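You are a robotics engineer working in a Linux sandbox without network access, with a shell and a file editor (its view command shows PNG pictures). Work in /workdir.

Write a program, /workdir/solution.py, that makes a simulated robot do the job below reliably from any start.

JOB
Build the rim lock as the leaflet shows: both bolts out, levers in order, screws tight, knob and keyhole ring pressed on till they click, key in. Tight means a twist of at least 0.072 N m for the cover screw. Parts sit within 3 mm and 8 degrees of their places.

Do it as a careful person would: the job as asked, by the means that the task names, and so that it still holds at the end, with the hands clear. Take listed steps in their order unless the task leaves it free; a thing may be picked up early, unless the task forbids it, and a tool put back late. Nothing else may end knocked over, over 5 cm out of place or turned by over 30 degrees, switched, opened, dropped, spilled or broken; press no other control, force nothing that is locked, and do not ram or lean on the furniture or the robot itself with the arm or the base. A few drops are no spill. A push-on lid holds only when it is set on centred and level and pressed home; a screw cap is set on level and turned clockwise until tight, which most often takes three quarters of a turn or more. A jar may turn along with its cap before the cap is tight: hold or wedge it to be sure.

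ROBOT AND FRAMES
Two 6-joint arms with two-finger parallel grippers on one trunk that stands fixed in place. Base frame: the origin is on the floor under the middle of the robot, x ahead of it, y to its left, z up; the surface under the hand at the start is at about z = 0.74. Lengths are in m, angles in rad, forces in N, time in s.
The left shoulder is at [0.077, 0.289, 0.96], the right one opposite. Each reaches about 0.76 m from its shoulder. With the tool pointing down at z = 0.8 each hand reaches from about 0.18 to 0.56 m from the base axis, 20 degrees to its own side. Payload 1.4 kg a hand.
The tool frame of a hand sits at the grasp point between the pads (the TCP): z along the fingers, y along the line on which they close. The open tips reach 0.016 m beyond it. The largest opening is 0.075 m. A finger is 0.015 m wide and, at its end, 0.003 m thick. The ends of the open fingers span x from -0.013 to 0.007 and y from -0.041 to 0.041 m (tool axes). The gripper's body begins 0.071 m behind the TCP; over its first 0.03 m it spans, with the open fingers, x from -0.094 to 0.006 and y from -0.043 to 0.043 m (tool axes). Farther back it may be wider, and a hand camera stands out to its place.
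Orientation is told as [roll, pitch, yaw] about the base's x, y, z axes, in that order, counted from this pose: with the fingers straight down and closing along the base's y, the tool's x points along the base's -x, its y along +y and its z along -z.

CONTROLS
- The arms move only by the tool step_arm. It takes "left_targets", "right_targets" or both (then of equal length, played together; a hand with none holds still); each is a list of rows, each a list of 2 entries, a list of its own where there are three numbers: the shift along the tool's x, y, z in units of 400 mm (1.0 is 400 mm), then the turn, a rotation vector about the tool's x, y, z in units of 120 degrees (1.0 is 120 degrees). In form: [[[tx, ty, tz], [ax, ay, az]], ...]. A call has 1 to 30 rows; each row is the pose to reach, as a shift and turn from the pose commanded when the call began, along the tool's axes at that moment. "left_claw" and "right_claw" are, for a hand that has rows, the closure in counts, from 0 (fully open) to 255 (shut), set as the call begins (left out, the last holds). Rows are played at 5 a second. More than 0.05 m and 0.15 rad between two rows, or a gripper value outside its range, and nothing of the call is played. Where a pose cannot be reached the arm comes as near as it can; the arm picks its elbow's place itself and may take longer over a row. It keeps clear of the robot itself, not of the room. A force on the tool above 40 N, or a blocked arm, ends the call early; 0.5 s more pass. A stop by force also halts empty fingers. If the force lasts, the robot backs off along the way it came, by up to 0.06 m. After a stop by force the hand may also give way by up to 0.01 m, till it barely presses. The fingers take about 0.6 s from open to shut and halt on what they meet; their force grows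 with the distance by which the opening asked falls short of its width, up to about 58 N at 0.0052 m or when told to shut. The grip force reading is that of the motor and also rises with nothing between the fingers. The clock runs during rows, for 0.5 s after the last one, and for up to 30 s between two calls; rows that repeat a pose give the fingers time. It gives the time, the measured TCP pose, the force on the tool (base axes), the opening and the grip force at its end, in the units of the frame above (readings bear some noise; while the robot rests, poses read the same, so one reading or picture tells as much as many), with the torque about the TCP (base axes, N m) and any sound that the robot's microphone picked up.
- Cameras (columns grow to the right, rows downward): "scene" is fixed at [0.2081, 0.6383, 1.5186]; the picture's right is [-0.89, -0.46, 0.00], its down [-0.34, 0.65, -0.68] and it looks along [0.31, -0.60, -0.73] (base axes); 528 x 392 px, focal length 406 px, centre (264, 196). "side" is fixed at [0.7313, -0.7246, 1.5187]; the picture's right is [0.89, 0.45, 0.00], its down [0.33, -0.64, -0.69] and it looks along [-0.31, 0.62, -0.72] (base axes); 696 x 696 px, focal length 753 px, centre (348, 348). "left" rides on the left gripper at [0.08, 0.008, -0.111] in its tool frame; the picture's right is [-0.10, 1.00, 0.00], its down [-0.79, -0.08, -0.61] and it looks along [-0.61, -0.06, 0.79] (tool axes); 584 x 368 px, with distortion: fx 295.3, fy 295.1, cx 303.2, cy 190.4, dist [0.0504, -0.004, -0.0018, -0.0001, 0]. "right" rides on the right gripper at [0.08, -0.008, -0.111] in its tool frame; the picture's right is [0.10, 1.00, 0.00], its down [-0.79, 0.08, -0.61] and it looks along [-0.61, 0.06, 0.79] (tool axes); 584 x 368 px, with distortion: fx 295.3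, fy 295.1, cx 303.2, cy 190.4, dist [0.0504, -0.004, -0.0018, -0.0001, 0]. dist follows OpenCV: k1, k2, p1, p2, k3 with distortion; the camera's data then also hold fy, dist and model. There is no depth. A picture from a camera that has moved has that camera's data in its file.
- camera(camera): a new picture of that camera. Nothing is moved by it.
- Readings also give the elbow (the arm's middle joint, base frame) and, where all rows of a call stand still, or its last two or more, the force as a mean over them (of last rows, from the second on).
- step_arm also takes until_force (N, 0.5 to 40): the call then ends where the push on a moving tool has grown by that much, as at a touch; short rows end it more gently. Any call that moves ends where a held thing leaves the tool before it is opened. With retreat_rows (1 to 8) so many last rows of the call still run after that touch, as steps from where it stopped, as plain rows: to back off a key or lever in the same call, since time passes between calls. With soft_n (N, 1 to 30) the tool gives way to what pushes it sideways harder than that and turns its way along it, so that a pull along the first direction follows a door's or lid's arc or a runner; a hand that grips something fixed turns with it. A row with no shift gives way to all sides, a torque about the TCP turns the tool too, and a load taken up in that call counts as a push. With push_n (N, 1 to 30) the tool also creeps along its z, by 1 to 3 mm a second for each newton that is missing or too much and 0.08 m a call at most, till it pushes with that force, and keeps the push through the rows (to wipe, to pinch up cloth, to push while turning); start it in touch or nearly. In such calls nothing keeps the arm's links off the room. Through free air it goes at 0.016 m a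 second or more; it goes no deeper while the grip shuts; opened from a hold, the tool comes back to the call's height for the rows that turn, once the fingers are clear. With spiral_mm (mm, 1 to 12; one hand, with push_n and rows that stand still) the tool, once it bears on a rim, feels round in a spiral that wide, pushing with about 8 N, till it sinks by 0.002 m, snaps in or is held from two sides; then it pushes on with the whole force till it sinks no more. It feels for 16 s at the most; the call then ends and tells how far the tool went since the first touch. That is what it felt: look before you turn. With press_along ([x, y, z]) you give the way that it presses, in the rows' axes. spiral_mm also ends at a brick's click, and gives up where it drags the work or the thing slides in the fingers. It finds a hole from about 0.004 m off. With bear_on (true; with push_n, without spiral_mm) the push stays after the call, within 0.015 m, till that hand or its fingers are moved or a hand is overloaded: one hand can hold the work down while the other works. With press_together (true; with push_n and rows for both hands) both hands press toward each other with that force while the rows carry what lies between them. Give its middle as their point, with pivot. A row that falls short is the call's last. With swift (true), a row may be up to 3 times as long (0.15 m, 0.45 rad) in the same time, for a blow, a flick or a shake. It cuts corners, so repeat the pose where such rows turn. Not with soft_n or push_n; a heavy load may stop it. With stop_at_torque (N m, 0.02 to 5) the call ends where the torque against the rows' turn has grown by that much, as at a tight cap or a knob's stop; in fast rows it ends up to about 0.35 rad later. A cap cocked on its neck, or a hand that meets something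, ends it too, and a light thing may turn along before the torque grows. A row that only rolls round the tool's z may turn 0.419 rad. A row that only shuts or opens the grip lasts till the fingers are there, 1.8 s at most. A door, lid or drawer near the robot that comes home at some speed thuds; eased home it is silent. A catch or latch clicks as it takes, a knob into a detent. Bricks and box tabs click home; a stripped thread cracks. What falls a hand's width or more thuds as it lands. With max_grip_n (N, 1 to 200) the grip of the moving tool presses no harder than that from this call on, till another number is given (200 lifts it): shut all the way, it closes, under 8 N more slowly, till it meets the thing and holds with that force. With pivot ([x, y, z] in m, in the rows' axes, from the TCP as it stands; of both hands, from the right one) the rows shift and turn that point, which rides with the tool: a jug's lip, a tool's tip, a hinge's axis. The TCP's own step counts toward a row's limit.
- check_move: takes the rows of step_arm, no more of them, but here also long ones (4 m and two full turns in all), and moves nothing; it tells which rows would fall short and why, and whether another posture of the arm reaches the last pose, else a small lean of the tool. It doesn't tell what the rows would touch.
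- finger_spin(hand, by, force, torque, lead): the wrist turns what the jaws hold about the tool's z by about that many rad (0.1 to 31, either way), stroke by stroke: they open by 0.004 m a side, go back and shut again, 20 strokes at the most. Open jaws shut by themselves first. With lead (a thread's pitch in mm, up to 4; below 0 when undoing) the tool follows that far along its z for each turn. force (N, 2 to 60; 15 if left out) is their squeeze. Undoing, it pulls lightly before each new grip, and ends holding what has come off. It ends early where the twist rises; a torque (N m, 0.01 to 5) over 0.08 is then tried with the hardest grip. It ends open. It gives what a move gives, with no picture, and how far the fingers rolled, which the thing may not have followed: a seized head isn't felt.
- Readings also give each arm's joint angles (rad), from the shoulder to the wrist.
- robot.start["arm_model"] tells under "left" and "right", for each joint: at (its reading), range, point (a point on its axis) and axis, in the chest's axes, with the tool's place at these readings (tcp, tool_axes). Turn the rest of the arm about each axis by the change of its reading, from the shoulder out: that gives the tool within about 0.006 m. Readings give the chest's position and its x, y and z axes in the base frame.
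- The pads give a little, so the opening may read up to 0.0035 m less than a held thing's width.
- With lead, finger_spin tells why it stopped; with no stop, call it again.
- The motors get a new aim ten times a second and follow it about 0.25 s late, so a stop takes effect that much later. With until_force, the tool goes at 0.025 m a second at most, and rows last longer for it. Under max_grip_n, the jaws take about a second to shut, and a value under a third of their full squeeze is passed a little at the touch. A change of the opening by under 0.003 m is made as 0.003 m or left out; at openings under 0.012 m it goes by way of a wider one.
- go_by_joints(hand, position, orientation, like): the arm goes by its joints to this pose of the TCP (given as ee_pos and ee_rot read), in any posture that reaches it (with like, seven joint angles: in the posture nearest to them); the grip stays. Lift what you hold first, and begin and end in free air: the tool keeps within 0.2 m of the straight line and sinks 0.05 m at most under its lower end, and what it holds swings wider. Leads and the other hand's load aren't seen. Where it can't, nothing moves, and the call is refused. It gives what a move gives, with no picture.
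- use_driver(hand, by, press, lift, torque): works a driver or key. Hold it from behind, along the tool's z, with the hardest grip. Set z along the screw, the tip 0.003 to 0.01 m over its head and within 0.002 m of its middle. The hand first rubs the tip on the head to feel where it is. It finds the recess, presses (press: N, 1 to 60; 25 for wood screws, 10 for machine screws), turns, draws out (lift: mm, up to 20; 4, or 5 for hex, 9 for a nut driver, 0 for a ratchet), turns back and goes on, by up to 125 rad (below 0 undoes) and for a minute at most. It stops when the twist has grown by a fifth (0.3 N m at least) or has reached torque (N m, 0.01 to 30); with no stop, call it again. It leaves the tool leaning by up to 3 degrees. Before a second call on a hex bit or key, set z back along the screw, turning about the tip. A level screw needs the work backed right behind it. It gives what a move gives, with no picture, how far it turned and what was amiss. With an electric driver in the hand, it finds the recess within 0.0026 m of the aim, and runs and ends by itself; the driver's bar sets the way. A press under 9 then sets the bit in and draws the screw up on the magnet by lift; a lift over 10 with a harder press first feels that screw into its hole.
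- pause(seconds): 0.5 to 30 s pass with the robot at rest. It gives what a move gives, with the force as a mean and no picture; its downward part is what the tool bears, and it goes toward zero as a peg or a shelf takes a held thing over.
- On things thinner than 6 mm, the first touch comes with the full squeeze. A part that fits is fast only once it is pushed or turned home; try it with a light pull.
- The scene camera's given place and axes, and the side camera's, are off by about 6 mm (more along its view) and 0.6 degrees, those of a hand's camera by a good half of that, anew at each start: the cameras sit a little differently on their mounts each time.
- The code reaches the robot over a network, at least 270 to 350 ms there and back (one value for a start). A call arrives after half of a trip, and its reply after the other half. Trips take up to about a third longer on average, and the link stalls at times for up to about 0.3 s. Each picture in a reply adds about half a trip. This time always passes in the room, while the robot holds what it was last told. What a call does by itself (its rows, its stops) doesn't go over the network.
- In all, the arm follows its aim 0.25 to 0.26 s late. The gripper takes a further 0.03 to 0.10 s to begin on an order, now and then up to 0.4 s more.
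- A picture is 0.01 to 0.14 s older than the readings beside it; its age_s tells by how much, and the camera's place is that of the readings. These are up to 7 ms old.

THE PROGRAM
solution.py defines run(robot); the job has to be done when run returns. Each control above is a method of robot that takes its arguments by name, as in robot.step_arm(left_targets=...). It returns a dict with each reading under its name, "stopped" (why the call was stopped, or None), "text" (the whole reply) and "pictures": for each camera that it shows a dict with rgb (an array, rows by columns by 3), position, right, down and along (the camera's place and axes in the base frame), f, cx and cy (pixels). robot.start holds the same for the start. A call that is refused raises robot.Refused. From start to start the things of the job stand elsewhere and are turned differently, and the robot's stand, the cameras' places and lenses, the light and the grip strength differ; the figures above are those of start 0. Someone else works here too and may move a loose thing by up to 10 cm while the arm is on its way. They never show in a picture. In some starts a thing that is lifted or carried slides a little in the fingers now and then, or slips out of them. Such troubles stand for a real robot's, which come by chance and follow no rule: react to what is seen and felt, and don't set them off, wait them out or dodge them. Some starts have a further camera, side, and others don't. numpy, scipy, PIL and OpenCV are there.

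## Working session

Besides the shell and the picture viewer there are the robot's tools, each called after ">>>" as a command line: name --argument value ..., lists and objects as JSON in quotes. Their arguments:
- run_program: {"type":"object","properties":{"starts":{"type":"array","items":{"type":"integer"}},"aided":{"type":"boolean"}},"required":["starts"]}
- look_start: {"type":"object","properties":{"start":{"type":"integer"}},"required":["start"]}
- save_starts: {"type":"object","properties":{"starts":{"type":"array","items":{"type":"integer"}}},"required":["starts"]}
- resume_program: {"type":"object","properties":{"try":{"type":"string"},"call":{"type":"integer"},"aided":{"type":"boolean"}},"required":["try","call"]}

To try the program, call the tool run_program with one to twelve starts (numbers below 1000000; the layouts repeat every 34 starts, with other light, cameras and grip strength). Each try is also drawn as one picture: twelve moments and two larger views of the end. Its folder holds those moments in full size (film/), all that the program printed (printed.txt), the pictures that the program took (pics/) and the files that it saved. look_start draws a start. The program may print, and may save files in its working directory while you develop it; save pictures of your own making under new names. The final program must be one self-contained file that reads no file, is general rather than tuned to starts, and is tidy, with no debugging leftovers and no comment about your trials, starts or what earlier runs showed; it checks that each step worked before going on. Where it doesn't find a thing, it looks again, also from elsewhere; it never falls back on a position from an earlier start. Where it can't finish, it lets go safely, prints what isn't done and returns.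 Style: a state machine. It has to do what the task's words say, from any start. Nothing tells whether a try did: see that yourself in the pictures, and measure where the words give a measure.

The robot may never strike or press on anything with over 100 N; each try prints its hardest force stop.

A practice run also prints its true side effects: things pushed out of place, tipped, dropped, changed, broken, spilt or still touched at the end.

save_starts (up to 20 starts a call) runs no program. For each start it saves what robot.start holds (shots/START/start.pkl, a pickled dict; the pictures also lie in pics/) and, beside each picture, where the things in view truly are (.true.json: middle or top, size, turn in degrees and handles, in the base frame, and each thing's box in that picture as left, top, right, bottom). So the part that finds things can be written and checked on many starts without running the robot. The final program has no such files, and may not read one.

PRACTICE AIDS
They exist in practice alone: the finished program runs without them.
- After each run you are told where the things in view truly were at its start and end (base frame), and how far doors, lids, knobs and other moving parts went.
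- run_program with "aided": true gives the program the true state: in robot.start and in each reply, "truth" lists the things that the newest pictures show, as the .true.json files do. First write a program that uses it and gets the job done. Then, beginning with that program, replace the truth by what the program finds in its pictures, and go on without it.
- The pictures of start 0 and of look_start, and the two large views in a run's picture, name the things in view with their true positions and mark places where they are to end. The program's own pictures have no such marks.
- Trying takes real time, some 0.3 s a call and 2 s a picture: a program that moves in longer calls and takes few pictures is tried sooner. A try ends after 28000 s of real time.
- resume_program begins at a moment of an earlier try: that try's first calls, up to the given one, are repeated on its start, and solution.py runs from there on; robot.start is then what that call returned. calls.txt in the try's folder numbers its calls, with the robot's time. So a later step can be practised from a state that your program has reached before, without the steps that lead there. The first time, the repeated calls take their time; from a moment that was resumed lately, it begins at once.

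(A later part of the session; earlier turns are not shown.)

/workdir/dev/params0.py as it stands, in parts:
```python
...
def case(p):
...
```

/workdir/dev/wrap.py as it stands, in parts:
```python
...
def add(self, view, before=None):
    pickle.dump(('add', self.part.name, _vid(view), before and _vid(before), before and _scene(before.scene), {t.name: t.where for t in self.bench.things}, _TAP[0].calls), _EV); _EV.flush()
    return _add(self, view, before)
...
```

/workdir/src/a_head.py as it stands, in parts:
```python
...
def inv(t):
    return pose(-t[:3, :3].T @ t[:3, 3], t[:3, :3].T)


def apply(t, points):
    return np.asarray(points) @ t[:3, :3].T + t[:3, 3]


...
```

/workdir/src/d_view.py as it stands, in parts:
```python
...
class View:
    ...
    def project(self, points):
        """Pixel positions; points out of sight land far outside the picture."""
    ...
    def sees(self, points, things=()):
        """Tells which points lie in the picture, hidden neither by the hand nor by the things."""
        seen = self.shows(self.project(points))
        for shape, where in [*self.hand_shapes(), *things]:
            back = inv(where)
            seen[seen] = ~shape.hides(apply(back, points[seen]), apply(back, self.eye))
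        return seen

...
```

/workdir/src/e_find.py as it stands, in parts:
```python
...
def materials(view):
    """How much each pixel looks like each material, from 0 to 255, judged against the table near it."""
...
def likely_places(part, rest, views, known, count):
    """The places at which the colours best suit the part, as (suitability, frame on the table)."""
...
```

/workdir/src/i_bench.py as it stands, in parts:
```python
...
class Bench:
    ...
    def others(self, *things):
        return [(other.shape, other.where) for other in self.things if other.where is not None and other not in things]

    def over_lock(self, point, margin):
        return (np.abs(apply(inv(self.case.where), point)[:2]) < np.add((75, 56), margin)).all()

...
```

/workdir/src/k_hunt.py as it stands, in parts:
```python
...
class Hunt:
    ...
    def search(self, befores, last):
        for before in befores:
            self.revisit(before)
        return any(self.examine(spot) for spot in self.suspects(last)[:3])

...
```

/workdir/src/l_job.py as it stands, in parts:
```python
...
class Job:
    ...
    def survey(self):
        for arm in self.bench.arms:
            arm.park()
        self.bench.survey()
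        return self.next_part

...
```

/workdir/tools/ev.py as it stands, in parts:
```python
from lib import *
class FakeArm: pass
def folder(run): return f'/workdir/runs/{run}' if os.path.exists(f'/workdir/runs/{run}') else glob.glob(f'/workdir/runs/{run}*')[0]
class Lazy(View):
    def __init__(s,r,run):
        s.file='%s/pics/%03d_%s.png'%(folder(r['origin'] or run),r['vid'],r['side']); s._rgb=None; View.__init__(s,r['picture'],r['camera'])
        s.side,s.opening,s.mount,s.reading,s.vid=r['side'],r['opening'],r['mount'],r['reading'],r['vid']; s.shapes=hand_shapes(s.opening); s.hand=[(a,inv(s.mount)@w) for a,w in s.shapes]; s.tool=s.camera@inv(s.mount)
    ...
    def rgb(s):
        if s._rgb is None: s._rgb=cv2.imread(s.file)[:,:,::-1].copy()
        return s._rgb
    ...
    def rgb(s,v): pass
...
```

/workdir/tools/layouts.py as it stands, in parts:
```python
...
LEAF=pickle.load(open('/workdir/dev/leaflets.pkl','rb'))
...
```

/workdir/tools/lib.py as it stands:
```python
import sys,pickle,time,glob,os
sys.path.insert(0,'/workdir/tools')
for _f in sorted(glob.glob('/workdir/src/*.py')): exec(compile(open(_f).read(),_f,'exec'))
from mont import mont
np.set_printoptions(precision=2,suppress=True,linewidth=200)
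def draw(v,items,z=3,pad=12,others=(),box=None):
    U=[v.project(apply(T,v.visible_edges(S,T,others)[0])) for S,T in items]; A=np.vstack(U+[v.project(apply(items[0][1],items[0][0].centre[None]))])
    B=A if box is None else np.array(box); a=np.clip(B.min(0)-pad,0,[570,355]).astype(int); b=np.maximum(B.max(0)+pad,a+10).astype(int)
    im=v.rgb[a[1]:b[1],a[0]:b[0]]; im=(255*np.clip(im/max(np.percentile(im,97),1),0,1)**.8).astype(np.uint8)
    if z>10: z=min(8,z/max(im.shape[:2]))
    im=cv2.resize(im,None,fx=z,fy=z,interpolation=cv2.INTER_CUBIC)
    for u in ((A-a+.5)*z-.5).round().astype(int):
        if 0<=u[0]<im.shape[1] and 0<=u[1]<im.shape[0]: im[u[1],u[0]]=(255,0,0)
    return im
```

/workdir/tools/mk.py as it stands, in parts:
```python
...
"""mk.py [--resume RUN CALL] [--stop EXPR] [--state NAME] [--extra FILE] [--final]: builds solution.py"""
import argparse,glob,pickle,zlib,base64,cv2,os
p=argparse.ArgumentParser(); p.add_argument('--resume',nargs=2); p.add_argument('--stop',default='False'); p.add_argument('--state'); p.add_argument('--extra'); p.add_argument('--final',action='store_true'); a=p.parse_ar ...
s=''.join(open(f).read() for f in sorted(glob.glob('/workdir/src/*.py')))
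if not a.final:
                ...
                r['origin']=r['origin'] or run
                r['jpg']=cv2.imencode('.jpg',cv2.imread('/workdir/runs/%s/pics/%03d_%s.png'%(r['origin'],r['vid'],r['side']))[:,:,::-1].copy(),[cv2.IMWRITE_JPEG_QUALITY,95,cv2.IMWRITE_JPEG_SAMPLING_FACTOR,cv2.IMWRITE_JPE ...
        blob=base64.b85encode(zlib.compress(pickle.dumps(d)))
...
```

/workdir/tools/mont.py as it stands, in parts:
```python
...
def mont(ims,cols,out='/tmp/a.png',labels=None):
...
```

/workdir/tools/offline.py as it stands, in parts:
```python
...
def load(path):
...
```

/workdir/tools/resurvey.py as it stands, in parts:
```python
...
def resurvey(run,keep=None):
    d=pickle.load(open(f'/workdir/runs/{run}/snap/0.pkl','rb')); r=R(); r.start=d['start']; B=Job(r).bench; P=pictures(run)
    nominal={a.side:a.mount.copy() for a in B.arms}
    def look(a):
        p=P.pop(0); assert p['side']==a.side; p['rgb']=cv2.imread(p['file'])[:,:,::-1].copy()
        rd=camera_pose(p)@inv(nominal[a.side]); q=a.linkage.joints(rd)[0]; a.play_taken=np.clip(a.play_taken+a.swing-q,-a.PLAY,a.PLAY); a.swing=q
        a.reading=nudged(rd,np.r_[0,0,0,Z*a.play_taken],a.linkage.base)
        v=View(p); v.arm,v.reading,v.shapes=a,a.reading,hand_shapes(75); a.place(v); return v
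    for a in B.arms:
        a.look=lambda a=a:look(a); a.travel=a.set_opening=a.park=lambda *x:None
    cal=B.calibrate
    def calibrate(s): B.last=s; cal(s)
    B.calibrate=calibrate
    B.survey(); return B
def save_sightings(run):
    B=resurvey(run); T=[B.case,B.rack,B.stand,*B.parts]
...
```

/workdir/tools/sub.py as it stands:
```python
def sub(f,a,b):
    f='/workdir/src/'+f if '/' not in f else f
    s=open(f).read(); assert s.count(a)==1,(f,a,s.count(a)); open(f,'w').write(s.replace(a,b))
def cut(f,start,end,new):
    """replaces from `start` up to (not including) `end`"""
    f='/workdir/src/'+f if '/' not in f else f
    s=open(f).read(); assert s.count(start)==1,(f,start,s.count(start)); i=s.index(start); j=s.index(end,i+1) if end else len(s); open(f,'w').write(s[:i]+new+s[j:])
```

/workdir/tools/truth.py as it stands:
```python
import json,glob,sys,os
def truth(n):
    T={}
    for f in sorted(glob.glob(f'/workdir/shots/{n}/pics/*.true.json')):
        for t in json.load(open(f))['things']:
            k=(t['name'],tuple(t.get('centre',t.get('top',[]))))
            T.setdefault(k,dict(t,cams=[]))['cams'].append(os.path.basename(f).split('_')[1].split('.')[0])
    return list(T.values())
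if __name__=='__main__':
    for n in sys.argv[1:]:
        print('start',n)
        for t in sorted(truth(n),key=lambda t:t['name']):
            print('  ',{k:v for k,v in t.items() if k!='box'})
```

```bash
cd /workdir && export OMP_NUM_THREADS=1; cp -r src bak/src_1240; python3 - <<'E'
import sys; sys.path.insert(0,'tools')
from sub import *
sub('i_bench.py',"return (np.abs(apply(inv(self.case.where), point)[:2]) < np.add((75, 56), margin)).all()","return all(np.abs(apply(inv(self.case.where), point)[:2]) < np.add((75, 56), margin))")
E
grep -n "FAR" -A32 runs/035_start21/log.txt | cut -c1-200 | head -50; python3 tools/ev.py 035_start21 $(grep "track v" runs/035_start21/log.txt | tail -2 | sed 's/.*v\[\([0-9]*\)\].*/\1:all/') size=760 cols=2; ls runs/035_start21 runs/035_start21/film
```

```text
35:  91  269.3 FAR knob 735.4426058230536
36-  91  269.3 == examine knob (real 478 s, cpu 111 s)
37-  91  269.3 == choose knob (real 478 s, cpu 111 s)
38-  91  269.3    plan left cost 11.1 width 41.3 at [754.9 58.9 764.2] tilt 64° relay to [286.9 -149.9 740.0]
39-  91  269.3 == pick knob (real 479 s, cpu 112 s)
40-  92  277.7     travel right 8.4 s [2.3 -0.1 -0.2][0.0 -0.3 -0.1] droop 
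41-  93  279.4     opening left 55.3 -> 55.1 tool went [-1.7 0.1 -0.0]
42-  95  288.3     travel left 8.9 s [-1.0 0.3 1.2][0.1 0.1 0.0] droop 
43-  97  289.6    track v[97] KNOB score 0.45 moved [0.3 -0.0 0.1][-0.2 -0.0 -0.0]
44-  98  292.0     opening left 49.3 -> 49.0 tool went [-0.3 0.2 -0.6]
45- 100  296.0     settled in 2 [1.0 -0.4 0.9][-0.1 0.2 -0.1]
46- 102  297.3    track v[102] KNOB score 0.39 moved [-1.3 -1.3 -0.1][0.1 0.0 0.0]
47- 106  305.2     settled in 4 [-0.3 -2.0 2.0][-0.1 -0.0 -0.1]
48- 107  307.2     landed in 5 [1.5 -3.5 -0.3][-0.1 -0.1 0.1]
49- 108  309.1     opening left 0.0 -> 36.2 tool went [1.9 -1.1 4.1]
50- 108  309.1 SETBACK pick knob Setback('the fingers missed the knob')
51- 108  309.1 == recover knob (real 522 s, cpu 113 s)
52- 110  311.9     opening left 40.2 -> 40.1 tool went [-0.9 0.3 -2.0]
53- 111  313.8 == find knob (real 529 s, cpu 113 s)
54- 112  315.6     opening left 75.0 -> 75.0 tool went [-1.0 0.0 -1.1]
55- 113  321.1     travel left 5.5 s [-1.5 -1.4 -3.1][0.2 0.4 -0.2] droop 
56- 116  329.6     travel left 7.1 s [2.0 -0.8 0.3][0.1 -0.2 0.0] droop 
57- 117  336.0     travel right 6.4 s [0.9 -3.0 0.6][-0.2 -0.0 -0.1] droop 
58- 119  337.4    suspects [780.0 59.7] [804.0 -64.3] last [753.8 57.6 764.1]
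59- 119  337.4    EXAMINE [780.0 59.7 752.0]
60- 119  337.4 SETBACK find knob Setback('no camera can be brought to a place')
61- 119  337.4 == recover knob (real 554 s, cpu 114 s)
62- 121  340.7     opening right 79.0 -> 75.0 tool went [0.0 0.0 0.1]
63- 122  342.3 == find knob (real 558 s, cpu 114 s)
64- 123  348.8     travel right 6.5 s [1.5 1.6 -0.0][0.1 -0.1 0.1] droop 
65- 124  355.3     travel left 6.5 s [1.1 1.5 0.8][0.1 -0.1 -0.1] droop 
66- 127  363.8     travel left 7.2 s [1.1 -0.1 0.4][0.0 -0.0 -0.1] droop 
67- 128  370.1     travel right 6.3 s [-0.1 -2.1 0.1][-0.2 -0.0 -0.2] droop 
runs/035_start21:
calls.txt
clutter.pkl
events.pkl
film
film.png
log.txt
pics
printed.txt
snap
solution.py

runs/035_start21/film:
00_0s.png
01_19s.png
02_42s.png
03_61s.png
04_96s.png
05_118s.png
06_148s.png
07_183s.png
08_263s.png
09_310s.png
10_391s.png
11_440s.png[ WARN:0@2.018] global loadsave.cpp:275 findDecoder imread_('/workdir/runs/035_start21/pics/097_left.png'): can't open/read file: check file path/integrity
Traceback (most recent call last):
  File "/workdir/tools/ev.py", line 49, in <module>
    show(sys.argv[1],[x for x in a if '=' not in x],**kw)
    ~~~~^^^^^^^^^^^^^^^^^^^^^^^^^^^^^^^^^^^^^^^^^^^^^^^^^
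  File "/workdir/tools/ev.py", line 36, in show
    U=[(w:=next(u for u in f.views if u.vid==v.vid)).project(apply(T,w.visible_edges(f.shape,T,f.others)[0])) for f,(S,T) in zip(fs,items)]
                                                                     ~~~~~~~~~~~~~~~^^^^^^^^^^^^^^^^^^^^
  File "/workdir/src/d_view.py", line 107, in visible_edges
    rows = rows[self.sees(probes, [(shape, where), *others]) & (probes[:, 2] > TABLE - 3)]
                ~~~~~~~~~^^^^^^^^^^^^^^^^^^^^^^^^^^^^^^^^^^^
  File "/workdir/src/d_view.py", line 96, in sees
    seen = self.shows(self.project(points))
  File "/workdir/src/d_view.py", line 56, in shows
    return ((uv > margin) & (uv < np.array(self.rgb.shape[1::-1]) - 1 - margin)).all(-1)
                                           ^^^^^^^^
  File "/workdir/tools/ev.py", line 10, in rgb
    if s._rgb is None: s._rgb=cv2.imread(s.file)[:,:,::-1].copy()
                              ~~~~~~~~~~~~~~~~~~^^^^^^^^^^
TypeError: 'NoneType' object is not subscriptable
```

View /tmp/a.png

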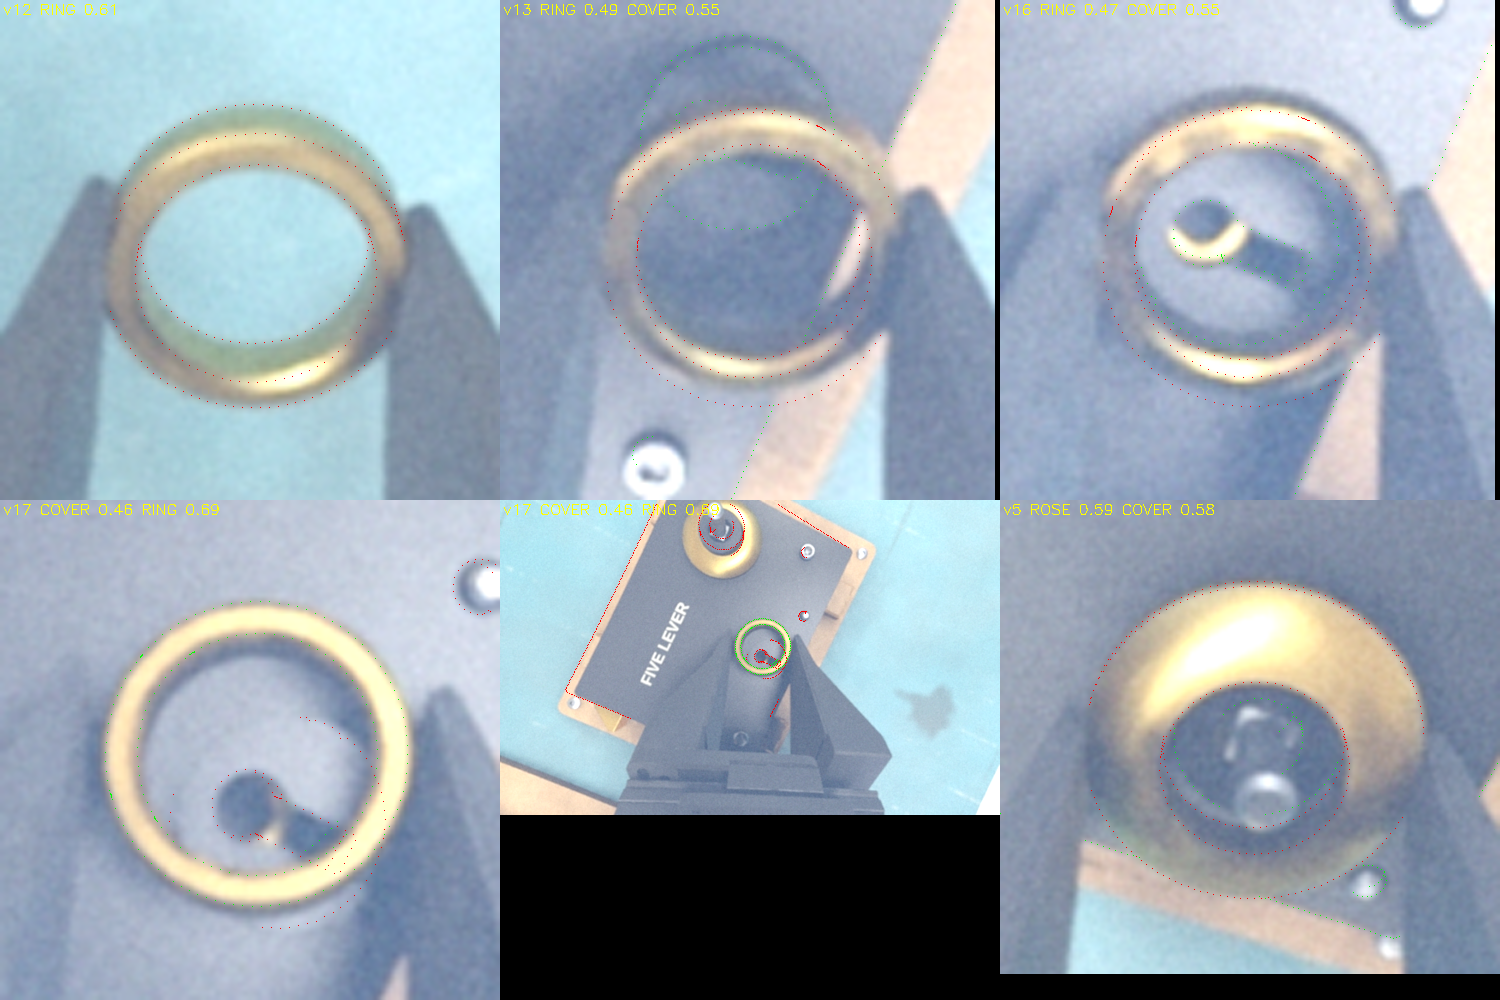

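```bash
cd /workdir && ls runs/035_start21/pics | tr '\n' ' ' | cut -c1-2500; echo; sed -n 88,112p runs/035_start21/calls.txt | cut -c1-150; ls runs/035_start28/pics | tr '\n' ' ' | cut -c1-1500
```

```text
000_left.json 000_left.png 000_right.json 000_right.png 000_scene.json 000_scene.png 000_side.json 000_side.png 011_right.json 011_right.png 015_right.json 015_right.png 019_right.json 019_right.png 023_right.json 023_right.png 027_right.json 027_right.png 031_right.json 031_right.png 036_left.json 036_left.png 040_left.json 040_left.png 044_left.json 044_left.png 048_left.json 048_left.png 052_left.json 052_left.png 056_left.json 056_left.png 064_left.json 064_left.png 068_left.json 068_left.png 072_left.json 072_left.png 076_left.json 076_left.png 080_left.json 080_left.png 084_left.json 084_left.png 089_right.json 089_right.png 093_right.json 093_right.png 097_right.json 097_right.png 100_right.json 100_right.png 106_right.json 106_right.png 109_right.json 109_right.png 116_right.json 116_right.png 119_right.json 119_right.png 126_left.json 126_left.png 132_left.json 132_left.png 146_left.json 146_left.png 151_right.json 151_right.png 159_left.json 159_left.png 164_right.json 164_right.png 172_left.json 172_left.png 176_right.json 176_right.png 184_left.json 184_left.png 189_right.json 189_right.png 

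88 263.7 s camera
89 268.0 s step_arm
90 269.3 s pause
91 269.6 s camera
92 277.7 s step_arm
93 279.4 s step_arm
94 284.0 s step_arm
95 288.3 s step_arm
96 289.6 s pause
97 289.9 s camera
98 292.0 s step_arm
99 294.2 s step_arm
100 296.0 s step_arm
101 297.3 s pause
102 297.6 s camera
103 299.7 s step_arm
104 301.6 s step_arm
105 303.4 s step_arm
106 305.2 s step_arm
107 307.2 s step_arm
108 309.1 s step_arm
109 310.1 s step_arm
110 311.9 s step_arm
111 313.8 s step_arm
112 315.6 s step_arm
000_left.json 000_left.png 000_right.json 000_right.png 000_scene.json 000_scene.png 000_side.json 000_side.png 011_right.json 011_right.png 015_right.json 015_right.png 019_right.json 019_right.png 023_right.json 023_right.png 027_right.json 027_right.png 031_right.json 031_right.png 036_left.json 036_left.png 040_left.json 040_left.png 044_left.json 044_left.png 048_left.json 048_left.png 052_left.json 052_left.png 056_left.json 056_left.png 064_left.json 064_left.png 068_left.json 068_left.png 072_left.json 072_left.png 076_left.json 076_left.png 080_left.json 080_left.png 084_left.json 084_left.png 089_right.json 089_right.png 093_right.json 093_right.png 098_right.json 098_right.png 101_right.json 101_right.png 106_right.json 106_right.png 110_right.json 110_right.png 116_right.json 116_right.png 120_right.json 120_right.png 126_left.json 126_left.png 131_left.json 131_left.png 138_left.json 138_left.png 141_left.json 141_left.png 152_right.json 152_right.png 156_right.json 156_right.png 159_right.json 159_right.png 165_left.json 165_left.png 168_left.json 168_left.png 
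```

```bash
cd /workdir && head -16 runs/035_start21/calls.txt; grep -c camera runs/035_start21/calls.txt; ls runs/035_start21/pics/*.png | grep -v 000_ | wc -l; grep camera runs/035_start21/calls.txt | awk '{printf $1" "}'; echo; cat runs/035_start21/pics/011_right.json | head -c 900; echo; ls runs/033_start19/pics | head -20 | tr '\n' ' '; grep camera runs/033_start19/calls.txt | tail -5; head -3 runs/033_start19/calls.txt
```

```text
1 1.5 s step_arm
2 2.5 s go_by_joints
3 5.4 s step_arm
4 6.7 s step_arm
5 7.7 s go_by_joints
6 11.9 s step_arm
7 14.1 s step_arm
8 15.5 s pause
9 15.8 s camera
10 19.2 s step_arm
11 20.5 s pause
12 20.9 s camera
13 23.9 s step_arm
14 25.2 s pause
15 25.5 s camera
16 30.5 s step_arm
36
36
9 12 15 18 21 24 28 31 34 37 40 43 48 51 54 57 60 63 67 70 73 76 80 83 88 91 97 102 115 119 126 130 137 141 148 152 
{"position": [0.1834, -0.3436, 1.0704], "right": [0.1647, 0.9861, 0.0189], "down": [0.8688, -0.1541, 0.4706], "along": [0.4671, -0.061, -0.8821], "f": 295.3, "cx": 303.2, "cy": 190.4, "fy": 295.1, "dist": [0.0504, -0.004, -0.0018, -0.0001, 0], "model": "radial", "age_s": 0.038}
1225_right.json 1225_right.png 1248_right.json 1248_right.png 1119 2251.4 s camera
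1122 2258.3 s camera
1125 2262.2 s camera
1148 2300.7 s camera
1171 2355.6 s camera
1 1.4 s step_arm
2 2.4 s go_by_joints
3 6.2 s step_arm
```

```bash
cd /workdir && export OMP_NUM_THREADS=1; cat > tools/picfile.py <<'E'
import glob,os,functools
def folder(run): return f'/workdir/runs/{run}' if os.path.exists(f'/workdir/runs/{run}') else glob.glob(f'/workdir/runs/{run}*')[0]
@functools.lru_cache(None)
def _map(run):
    d=folder(run); calls=[int(l.split()[0]) for l in open(d+'/calls.txt') if l.split()[-1]=='camera']
    pics=sorted((int(os.path.basename(f).split('_')[0]),f) for f in glob.glob(d+'/pics/*.png')); pics=[f for n,f in pics if n]
    return dict(zip(calls[::-1],pics[::-1]))
def picfile(run,vid): return _map(run)[vid]
E
python3 - <<'E'
import sys; sys.path.insert(0,'tools')
from sub import *
sub('tools/ev.py',"s.file='%s/pics/%03d_%s.png'%(folder(r['origin'] or run),r['vid'],r['side']);","s.file=picfile(r['origin'] or run,r['vid']);")
sub('tools/ev.py',"class FakeArm: pass\n","from picfile import picfile\n")
sub('tools/mk.py',"cv2.imread('/workdir/runs/%s/pics/%03d_%s.png'%(r['origin'],r['vid'],r['side']))","cv2.imread(picfile(r['origin'],r['vid']))")
sub('tools/mk.py',"import argparse,glob,pickle,zlib,base64,cv2,os\n","import argparse,glob,pickle,zlib,base64,cv2,os\nfrom picfile import picfile\n")
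E
rm /tmp/a.png; python3 tools/ev.py 035_start21 97:all 102:all 115:all 119:all size=760 cols=2
```

```text
(no output)
```

View /tmp/a.png

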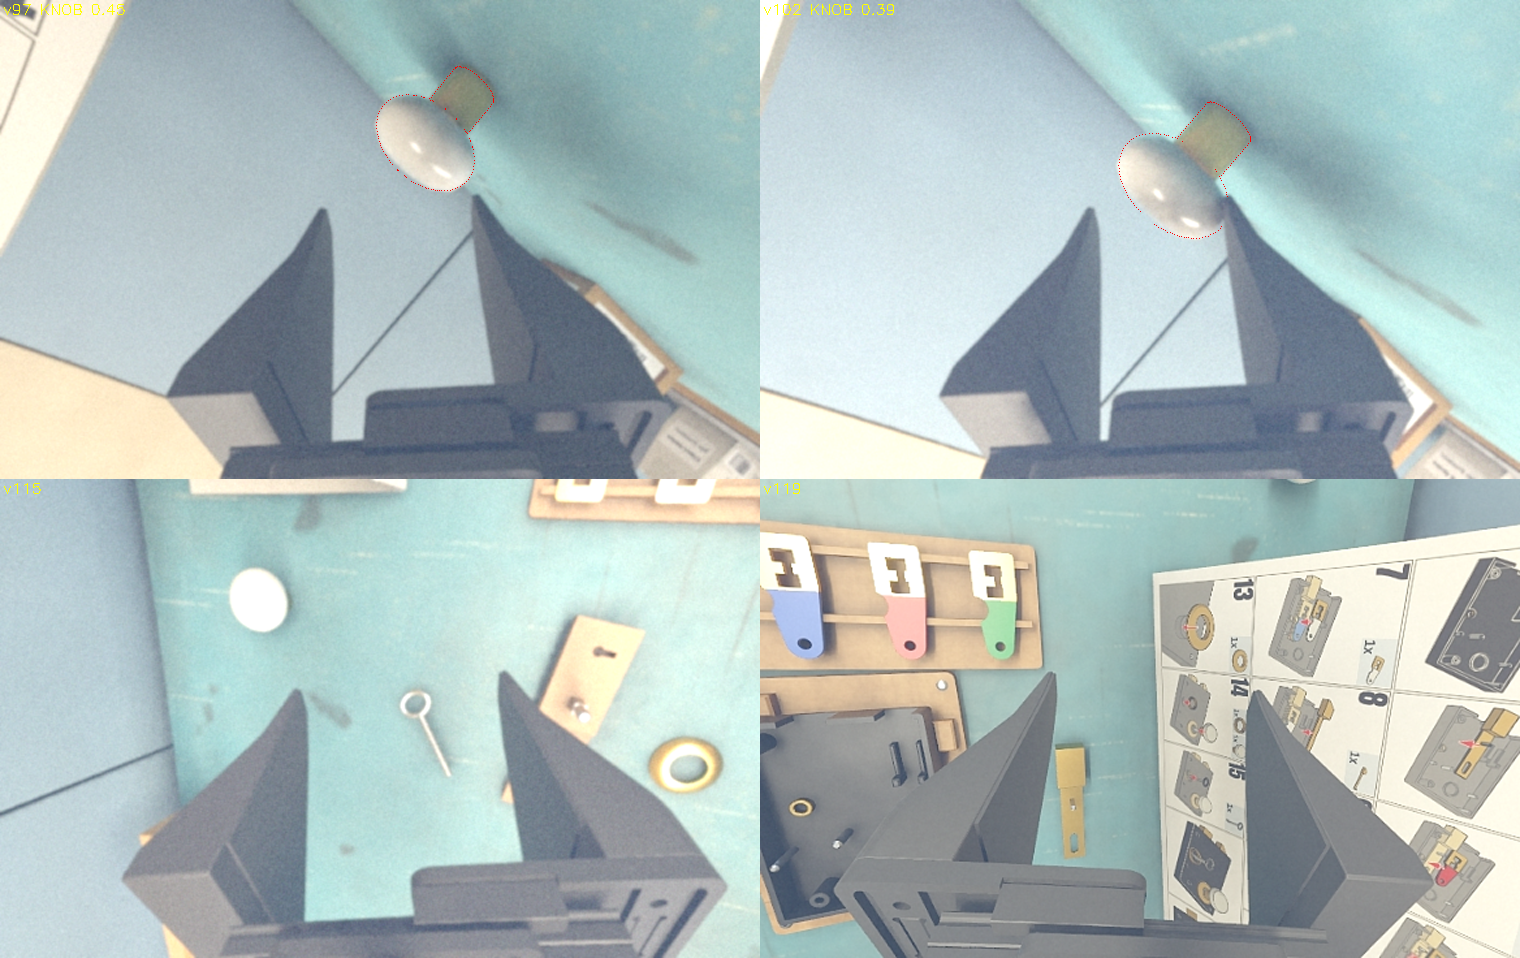

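```bash
cd /workdir && export OMP_NUM_THREADS=1; cat > /tmp/v.py <<'E'
import sys; sys.path.insert(0,'/workdir/tools')
from ev import *
ims=[];lab=[]
for run,p,ids in (('035_start28',(786,159,744),None),('035_start30',(757,223,744),None)):
    d=pickle.load(open(sorted(glob.glob(f'/workdir/runs/{run}/snap/*.pkl'),key=lambda f:int(os.path.basename(f)[:-4]))[1],'rb'))
    ims.append(cv2.imread(f'/workdir/runs/{run}/pics/000_scene.png')[:,:,::-1]); lab.append(run)
    for r in d['refs']['bench_views'][9:11]:
        v=Lazy(r,run); im=v.rgb.copy(); u=v.project(np.array(p,float)); cv2.circle(im,tuple(u.astype(int)),30,(255,0,0),1); ims.append(im); lab.append(str(v.vid)+str(u.round()))
mont(ims,3,labels=lab)
import pickle; L=pickle.load(open('/workdir/dev/leaflets.pkl','rb')); print(type(L), list(L.items())[:3] if isinstance(L,dict) else L[:3])
E
python3 /tmp/v.py; cat tools/mont.py tools/layouts.py | head -80
```

```text
<class 'dict'> [(0, array([[False, False, False, ..., False, False, False],
       [False, False, False, ..., False, False, False],
       [False, False, False, ..., False, False, False],
       ...,
       [False, False, False, ..., False, False, False],
       [False, False, False, ..., False, False, False],
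       [False, False, False, ..., False, False, False]], shape=(340, 600))), (1, array([[False, False, False, ..., False, False, False],
       [False, False, False, ..., False, False, False],
       [False, False, False, ..., False, False, False],
       ...,
       [False, False, False, ...,  True,  True,  True],
       [False, False, False, ...,  True,  True,  True],
       [False, False, False, ...,  True,  True,  True]], shape=(340, 600))), (2, array([[False, False, False, ..., False, False, False],
       [False, False, False, ..., False, False, False],
       [False, False, False, ..., False, False, False],
       ...,
       [False, False, False, ..., False, False, False],
       [False, False, False, ..., False, False, False],
       [False, False, False, ..., False, False, False]], shape=(340, 600)))]
import cv2, numpy as np
def mont(ims,cols,out='/tmp/a.png',labels=None):
    h=max(i.shape[0] for i in ims); w=max(i.shape[1] for i in ims)
    W=np.zeros((h*((len(ims)+cols-1)//cols),w*cols,3),np.uint8)
    for k,i in enumerate(ims):
        if i.ndim==2: i=np.dstack([i]*3)
        y,x=(k//cols)*h,(k%cols)*w; W[y:y+i.shape[0],x:x+i.shape[1]]=i
        if labels: cv2.putText(W,str(labels[k]),(x+3,y+14),cv2.FONT_HERSHEY_SIMPLEX,0.5,(255,255,0),1)
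    cv2.imwrite(out,W[:,:,::-1])
from offline import *
CASES=pickle.load(open('/workdir/dev/cases.pkl','rb')); CASES[23]=(520,-95,90); CASES[29]=(450,-140,90)
LEAF=pickle.load(open('/workdir/dev/leaflets.pkl','rb'))
def fake_clutter(n):
    c=Clutter.__new__(Clutter); b=LEAF[n].copy(); b[:,:150]&=False; b[:,-150:]&=False; b=ndimage.binary_dilation(b,iterations=3); c.low=np.array([150.,-600.])
    c.to_broad=(ndimage.distance_transform_edt(~b)-ndimage.distance_transform_edt(b))*2; b[:25]=True; c.to_any=ndimage.distance_transform_edt(~b)*2
    return c
def layout(n):
    r=R(); r.start=pickle.load(open(f'/workdir/shots/{n}/start.pkl','rb')); B=Bench([Arm(r,s) for s in('right','left')]); B.clutter=fake_clutter(n)
    rng=np.random.default_rng(n); T=truth(n); used=[]
    lev=[t for t in T if 'lever' in t['name']]; yaw=lev[0]['yaw']+180
    B.case.where=flat(*CASES[n][:2],TABLE,CASES[n][2])
    for p in B.parts:
        ts=[t for t in T if t['name']==NAMES.get(p.name,p.name.replace(' lever',' lock lever')) and t not in used]
        if not ts: continue
        t=ts[0]; used.append(t); y=t['yaw']+{'follower':90}.get(p.name,180)
        if p.name in('key','first screw','second screw'): y=rng.uniform(0,360)
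        W=flat(0,0,TABLE,y)@p.rests[0]; d=np.array(t['centre'])*1000-apply(W,p.shape.centre)
        p.where=shifted(W,d*(1,1,p.name in('cover','spindle')))
    B.rack.where=shifted(B.named['blue lever'].where,-14*Z); B.stand.where=shifted(B.named['spindle'].where,-4*Z)
    return B
def att(T): 
    z=T[:3,2]; return '%2.0f°'%np.degrees(np.arccos(-z[2]))
```

View /tmp/a.png

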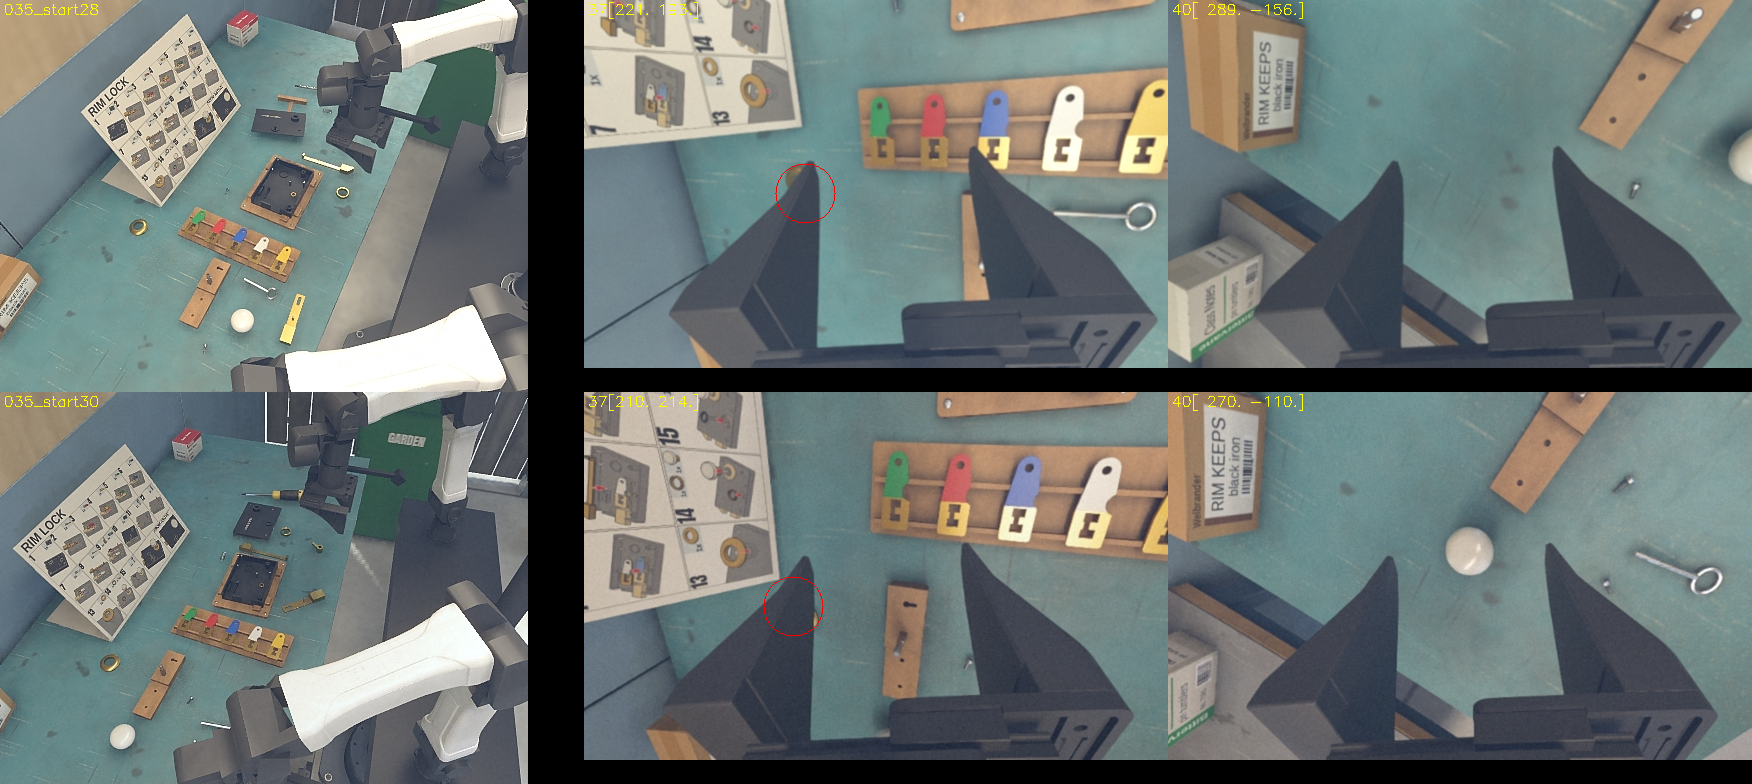

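```bash
cd /workdir && export OMP_NUM_THREADS=1; cat > /tmp/v.py <<'E'
import sys; sys.path.insert(0,'/workdir/tools')
from lib import *
from picfile import _map
m=_map('035_start18'); ks=sorted(m)[:12]
mont([cv2.resize(cv2.imread(m[k])[:,:,::-1],None,fx=.68,fy=.68,interpolation=cv2.INTER_AREA) for k in ks],4,labels=ks)
E
python3 /tmp/v.py; cat tools/offline.py | head -40
```

```text
from lib import *
from truth import truth
class R: pass
NAMES={'deadbolt':'brass deadbolt','latch':'bevelled brass bolt','follower':'brass follower','spring':'latch spring','cover':'black lock cover','first screw':'cover screw','second screw':'cover screw','spindle':'square spindle','rose':'brass knob rose','keyhole ring':'brass keyhole ring','knob':'white china knob','key':'long bit key'}
def true_of(n,part):
    nm=NAMES.get(part.name,part.name.replace(' lever',' lock lever'))
    return [np.array(t['centre'])*1000 for t in truth(n%34) if t['name']==nm]
def load(path):
    S,L=pickle.load(open(path+'/log.pkl','rb')); r=R(); r.start=S
    A={s:Arm(r,s) for s in('right','left')}; V=[]
    for s,a in A.items(): a.find_eye([l[1] for l in L if l[0]==s][:4])
    for s,p,rd in L:
        if '012_' in path:
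            a=A[s]; q=a.linkage.joints(rd)[0]; a.play_taken=np.clip(a.play_taken+a.swing-q,-a.PLAY,a.PLAY); a.swing=q; rd=nudged(rd,np.r_[0,0,0,Z*a.play_taken],a.linkage.base)
        v=View(p); v.arm,v.reading,v.shapes=A[s],rd,hand_shapes(75); A[s].place(v); V.append(v)
    return A,V
def load_ba(n):
    A,V=load(f'runs/012_start{n}'); E,W,SS=pickle.load(open(f'runs/012_start{n}/ba.pkl','rb'))
    P={p.name:p for p in [*fixtures(),*works(),*trim()]}
    for s,a in A.items(): a.errors=E[s]
    for v in V: v.arm.place(v); v.materials=materials(v)
    for k,w in W.items(): P[k].where=w
    S=[]
    for i,k,seen,w in SS:
        s=Sighting.__new__(Sighting); s.view,s.thing,s.seen,s.weight=V[i],P[k],seen,w; S.append(s)
    return A,V,P,S
```

View /tmp/a.png

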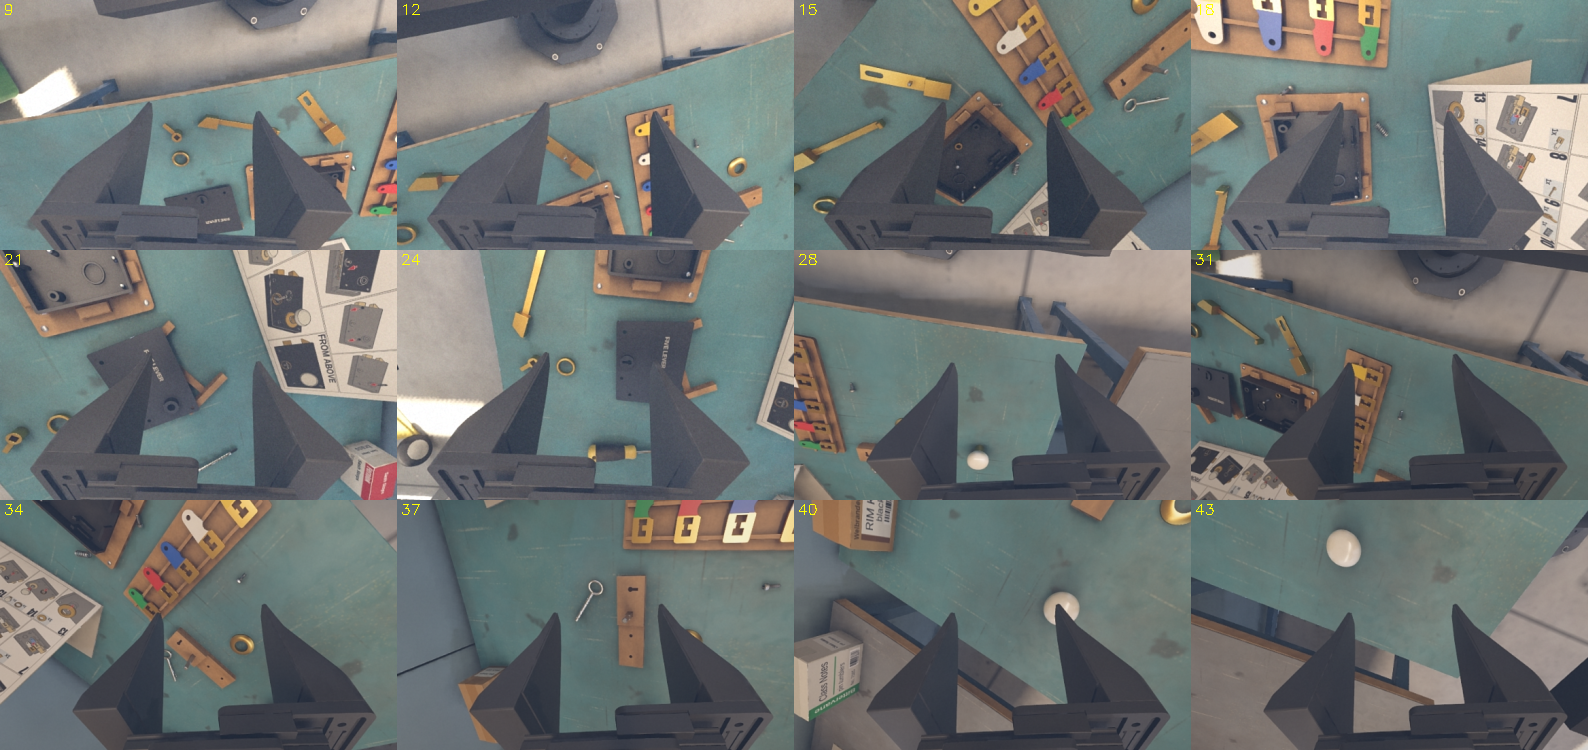

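```bash
cd /workdir && export OMP_NUM_THREADS=1; cat > /tmp/v.py <<'E'
import sys; sys.path.insert(0,'/workdir/tools')
from snap import *
ims=[];lab=[]
for n in (18,21,23,28,30):
    c=pickle.load(open(f'/workdir/runs/035_start{n}/clutter.pkl','rb'))
    im=np.dstack([(c['to_any']<=0)*120+(c['to_broad']<=0)*135,(c['to_any']<=0)*120,(c['to_any']<=0)*120]).astype(np.uint8)[::-1,::-1]
    ims.append(cv2.resize(im,None,fx=.8,fy=.8)); lab.append(f'{n} {c["low"]} {im.shape}')
mont(ims,3,labels=lab)
for n in range(34):
    T=[t for t in truth(n) if 'leaflet' in t['name'] or 'sheet' in t['name']]
    b=LEAF[n].copy(); b[:,:60]=b[:,-150:]=False; l,k=ndimage.label(b); 
    if k: 
        a=np.argwhere(l==np.argmax(np.bincount(l.ravel())[1:])+1)*2+(150,-600); print(n,a.min(0),a.max(0),end=' | ')
allp=np.array([t['centre'] for n in range(34) for t in truth(n) if 'centre' in t and t['name'] in list(NAMES.values())])*1000
print(); print(allp.min(0),allp.max(0))
E
python3 /tmp/v.py; grep -h "opening .* 0.0 ->" -B0 runs/0[23]*/log.txt | awk '{print $7}' | sort -n | tr '\n' ' '
```

```text
0 [ 726 -480] [828 -32] | 1 [ 706 -368] [828 114] | 2 [ 698 -312] [816  66] | 3 [ 656 -480] [828  20] | 4 [ 626 -410] [828 204] | 5 [ 718 -282] [828 134] | 6 [ 698 -480] [828 -66] | 7 [ 644 -480] [828  24] | 8 [ 716 -258] [828 188] | 9 [ 710 -366] [828  80] | 10 [ 690 -368] [828  76] | 11 [ 710 -288] [828 118] | 12 [ 750 -480] [ 828 -126] | 13 [ 714 -312] [822 176] | 14 [ 702 -260] [754  -2] | 15 [ 644 -302] [828 116] | 16 [ 666 -194] [828 242] | 17 [ 666 -420] [828  -4] | 18 [ 732 -480] [828  38] | 19 [ 692 -414] [828  86] | 20 [ 626 -480] [828 274] | 21 [ 656 -432] [828 128] | 22 [ 696 -328] [828 190] | 23 [ 710 -332] [828 134] | 24 [ 612 -450] [810 -10] | 25 [ 656 -246] [828 174] | 26 [ 708 -480] [828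 -96] | 27 [ 730 -264] [828 160] | 28 [ 774 -330] [828  78] | 29 [ 730 -126] [828 278] | 30 [ 772 -244] [828 162] | 31 [ 664 -408] [828  90] | 32 [ 602 -286] [742 264] | 33 [ 656 -266] [828 158] | 
[ 207. -517.  743.] [786. 505. 771.]
                  0.0 0.0 0.0 0.0 5.0 5.0 5.6 5.9 6.7 6.7 7.6 7.6 8.4 31.4 35.5 35.5 36.2 44.5 44.5 47.6 47.6 
```

View /tmp/a.png

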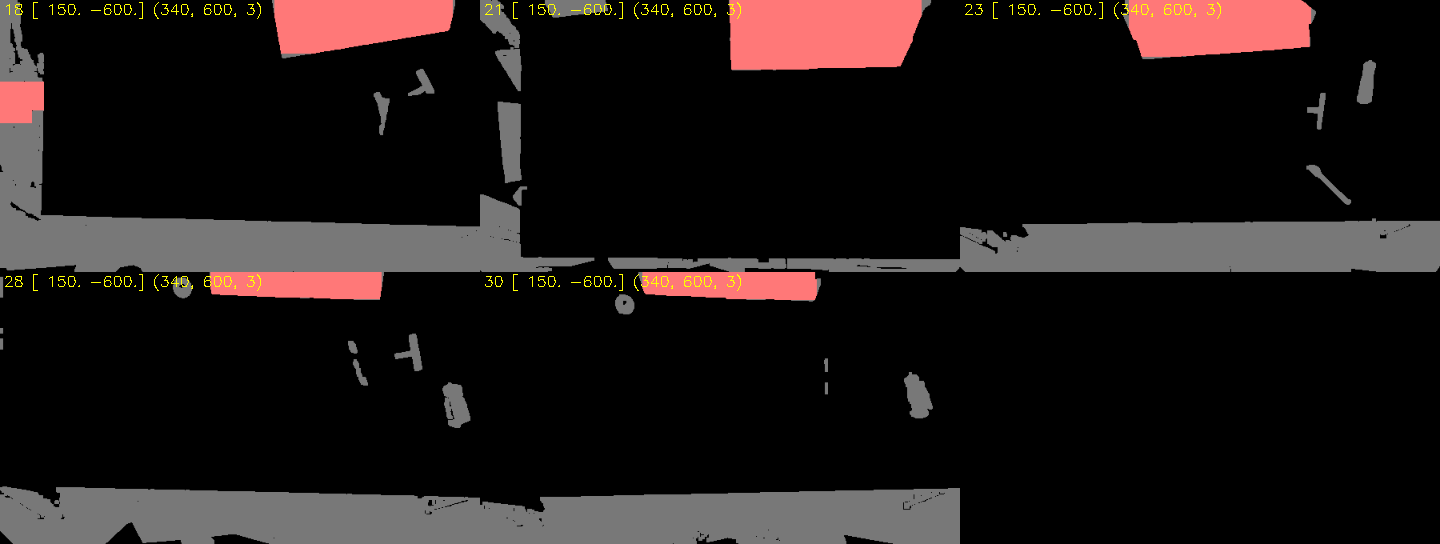

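```bash
cd /workdir && export OMP_NUM_THREADS=1; python3 - <<'E'
import sys; sys.path.insert(0,'tools')
from sub import *
sub('tools/resurvey.py',"""    B.survey(); return B
""","""    B.look_twice=lambda *x:[]
    while B.clutter is None:
        try: B.survey()
        except Setback as e: print(e)
    return B
""")
E
cat > /tmp/v.py <<'E'
import sys; sys.path.insert(0,'/workdir/tools')
from resurvey import *
ims=[];lab=[]
for run,p in (('035_start30',(757,223,744)),('035_start28',(786,159,744))):
    B=resurvey(run); part=B.named['rose']; print(part.where)
    known=B.others(part)
    for s,pl in likely_places(part,part.rests[0],B.views,known,5): print('place',s,pl[:2,3])
    for s,w in search(part,part.rests[0],B.views,known,4): print('search',s,w[:3,3])
    for v in B.views:
        if v.sees(np.array([p],float))[0]:
            u=v.project(np.array(p,float)).astype(int); a=np.clip(u-40,0,None); im=np.hstack([v.rgb[a[1]:a[1]+80,a[0]:a[0]+80],np.dstack([v.materials['warm'][a[1]:a[1]+80,a[0]:a[0]+80]]*3)]); ims.append(cv2.resize(im,None,fx=2,fy=2)); lab.append('%d'%np.linalg.norm(v.eye-p))
mont(ims,5,labels=lab)
E
time timeout 560 python3 /tmp/v.py
```

```text
[[   1.      0.01    0.    479.28]
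 [  -0.01    1.     -0.   -317.83]
 [  -0.      0.      1.    740.04]
 [   0.      0.      0.      1.  ]]
place 0.3269772 [ 478. -318.]
search 0.08071271385836279 [ 478.97 -323.84  738.41]
None
real	3m47.640s
user	3m31.510s
sys	0m11.660s
```

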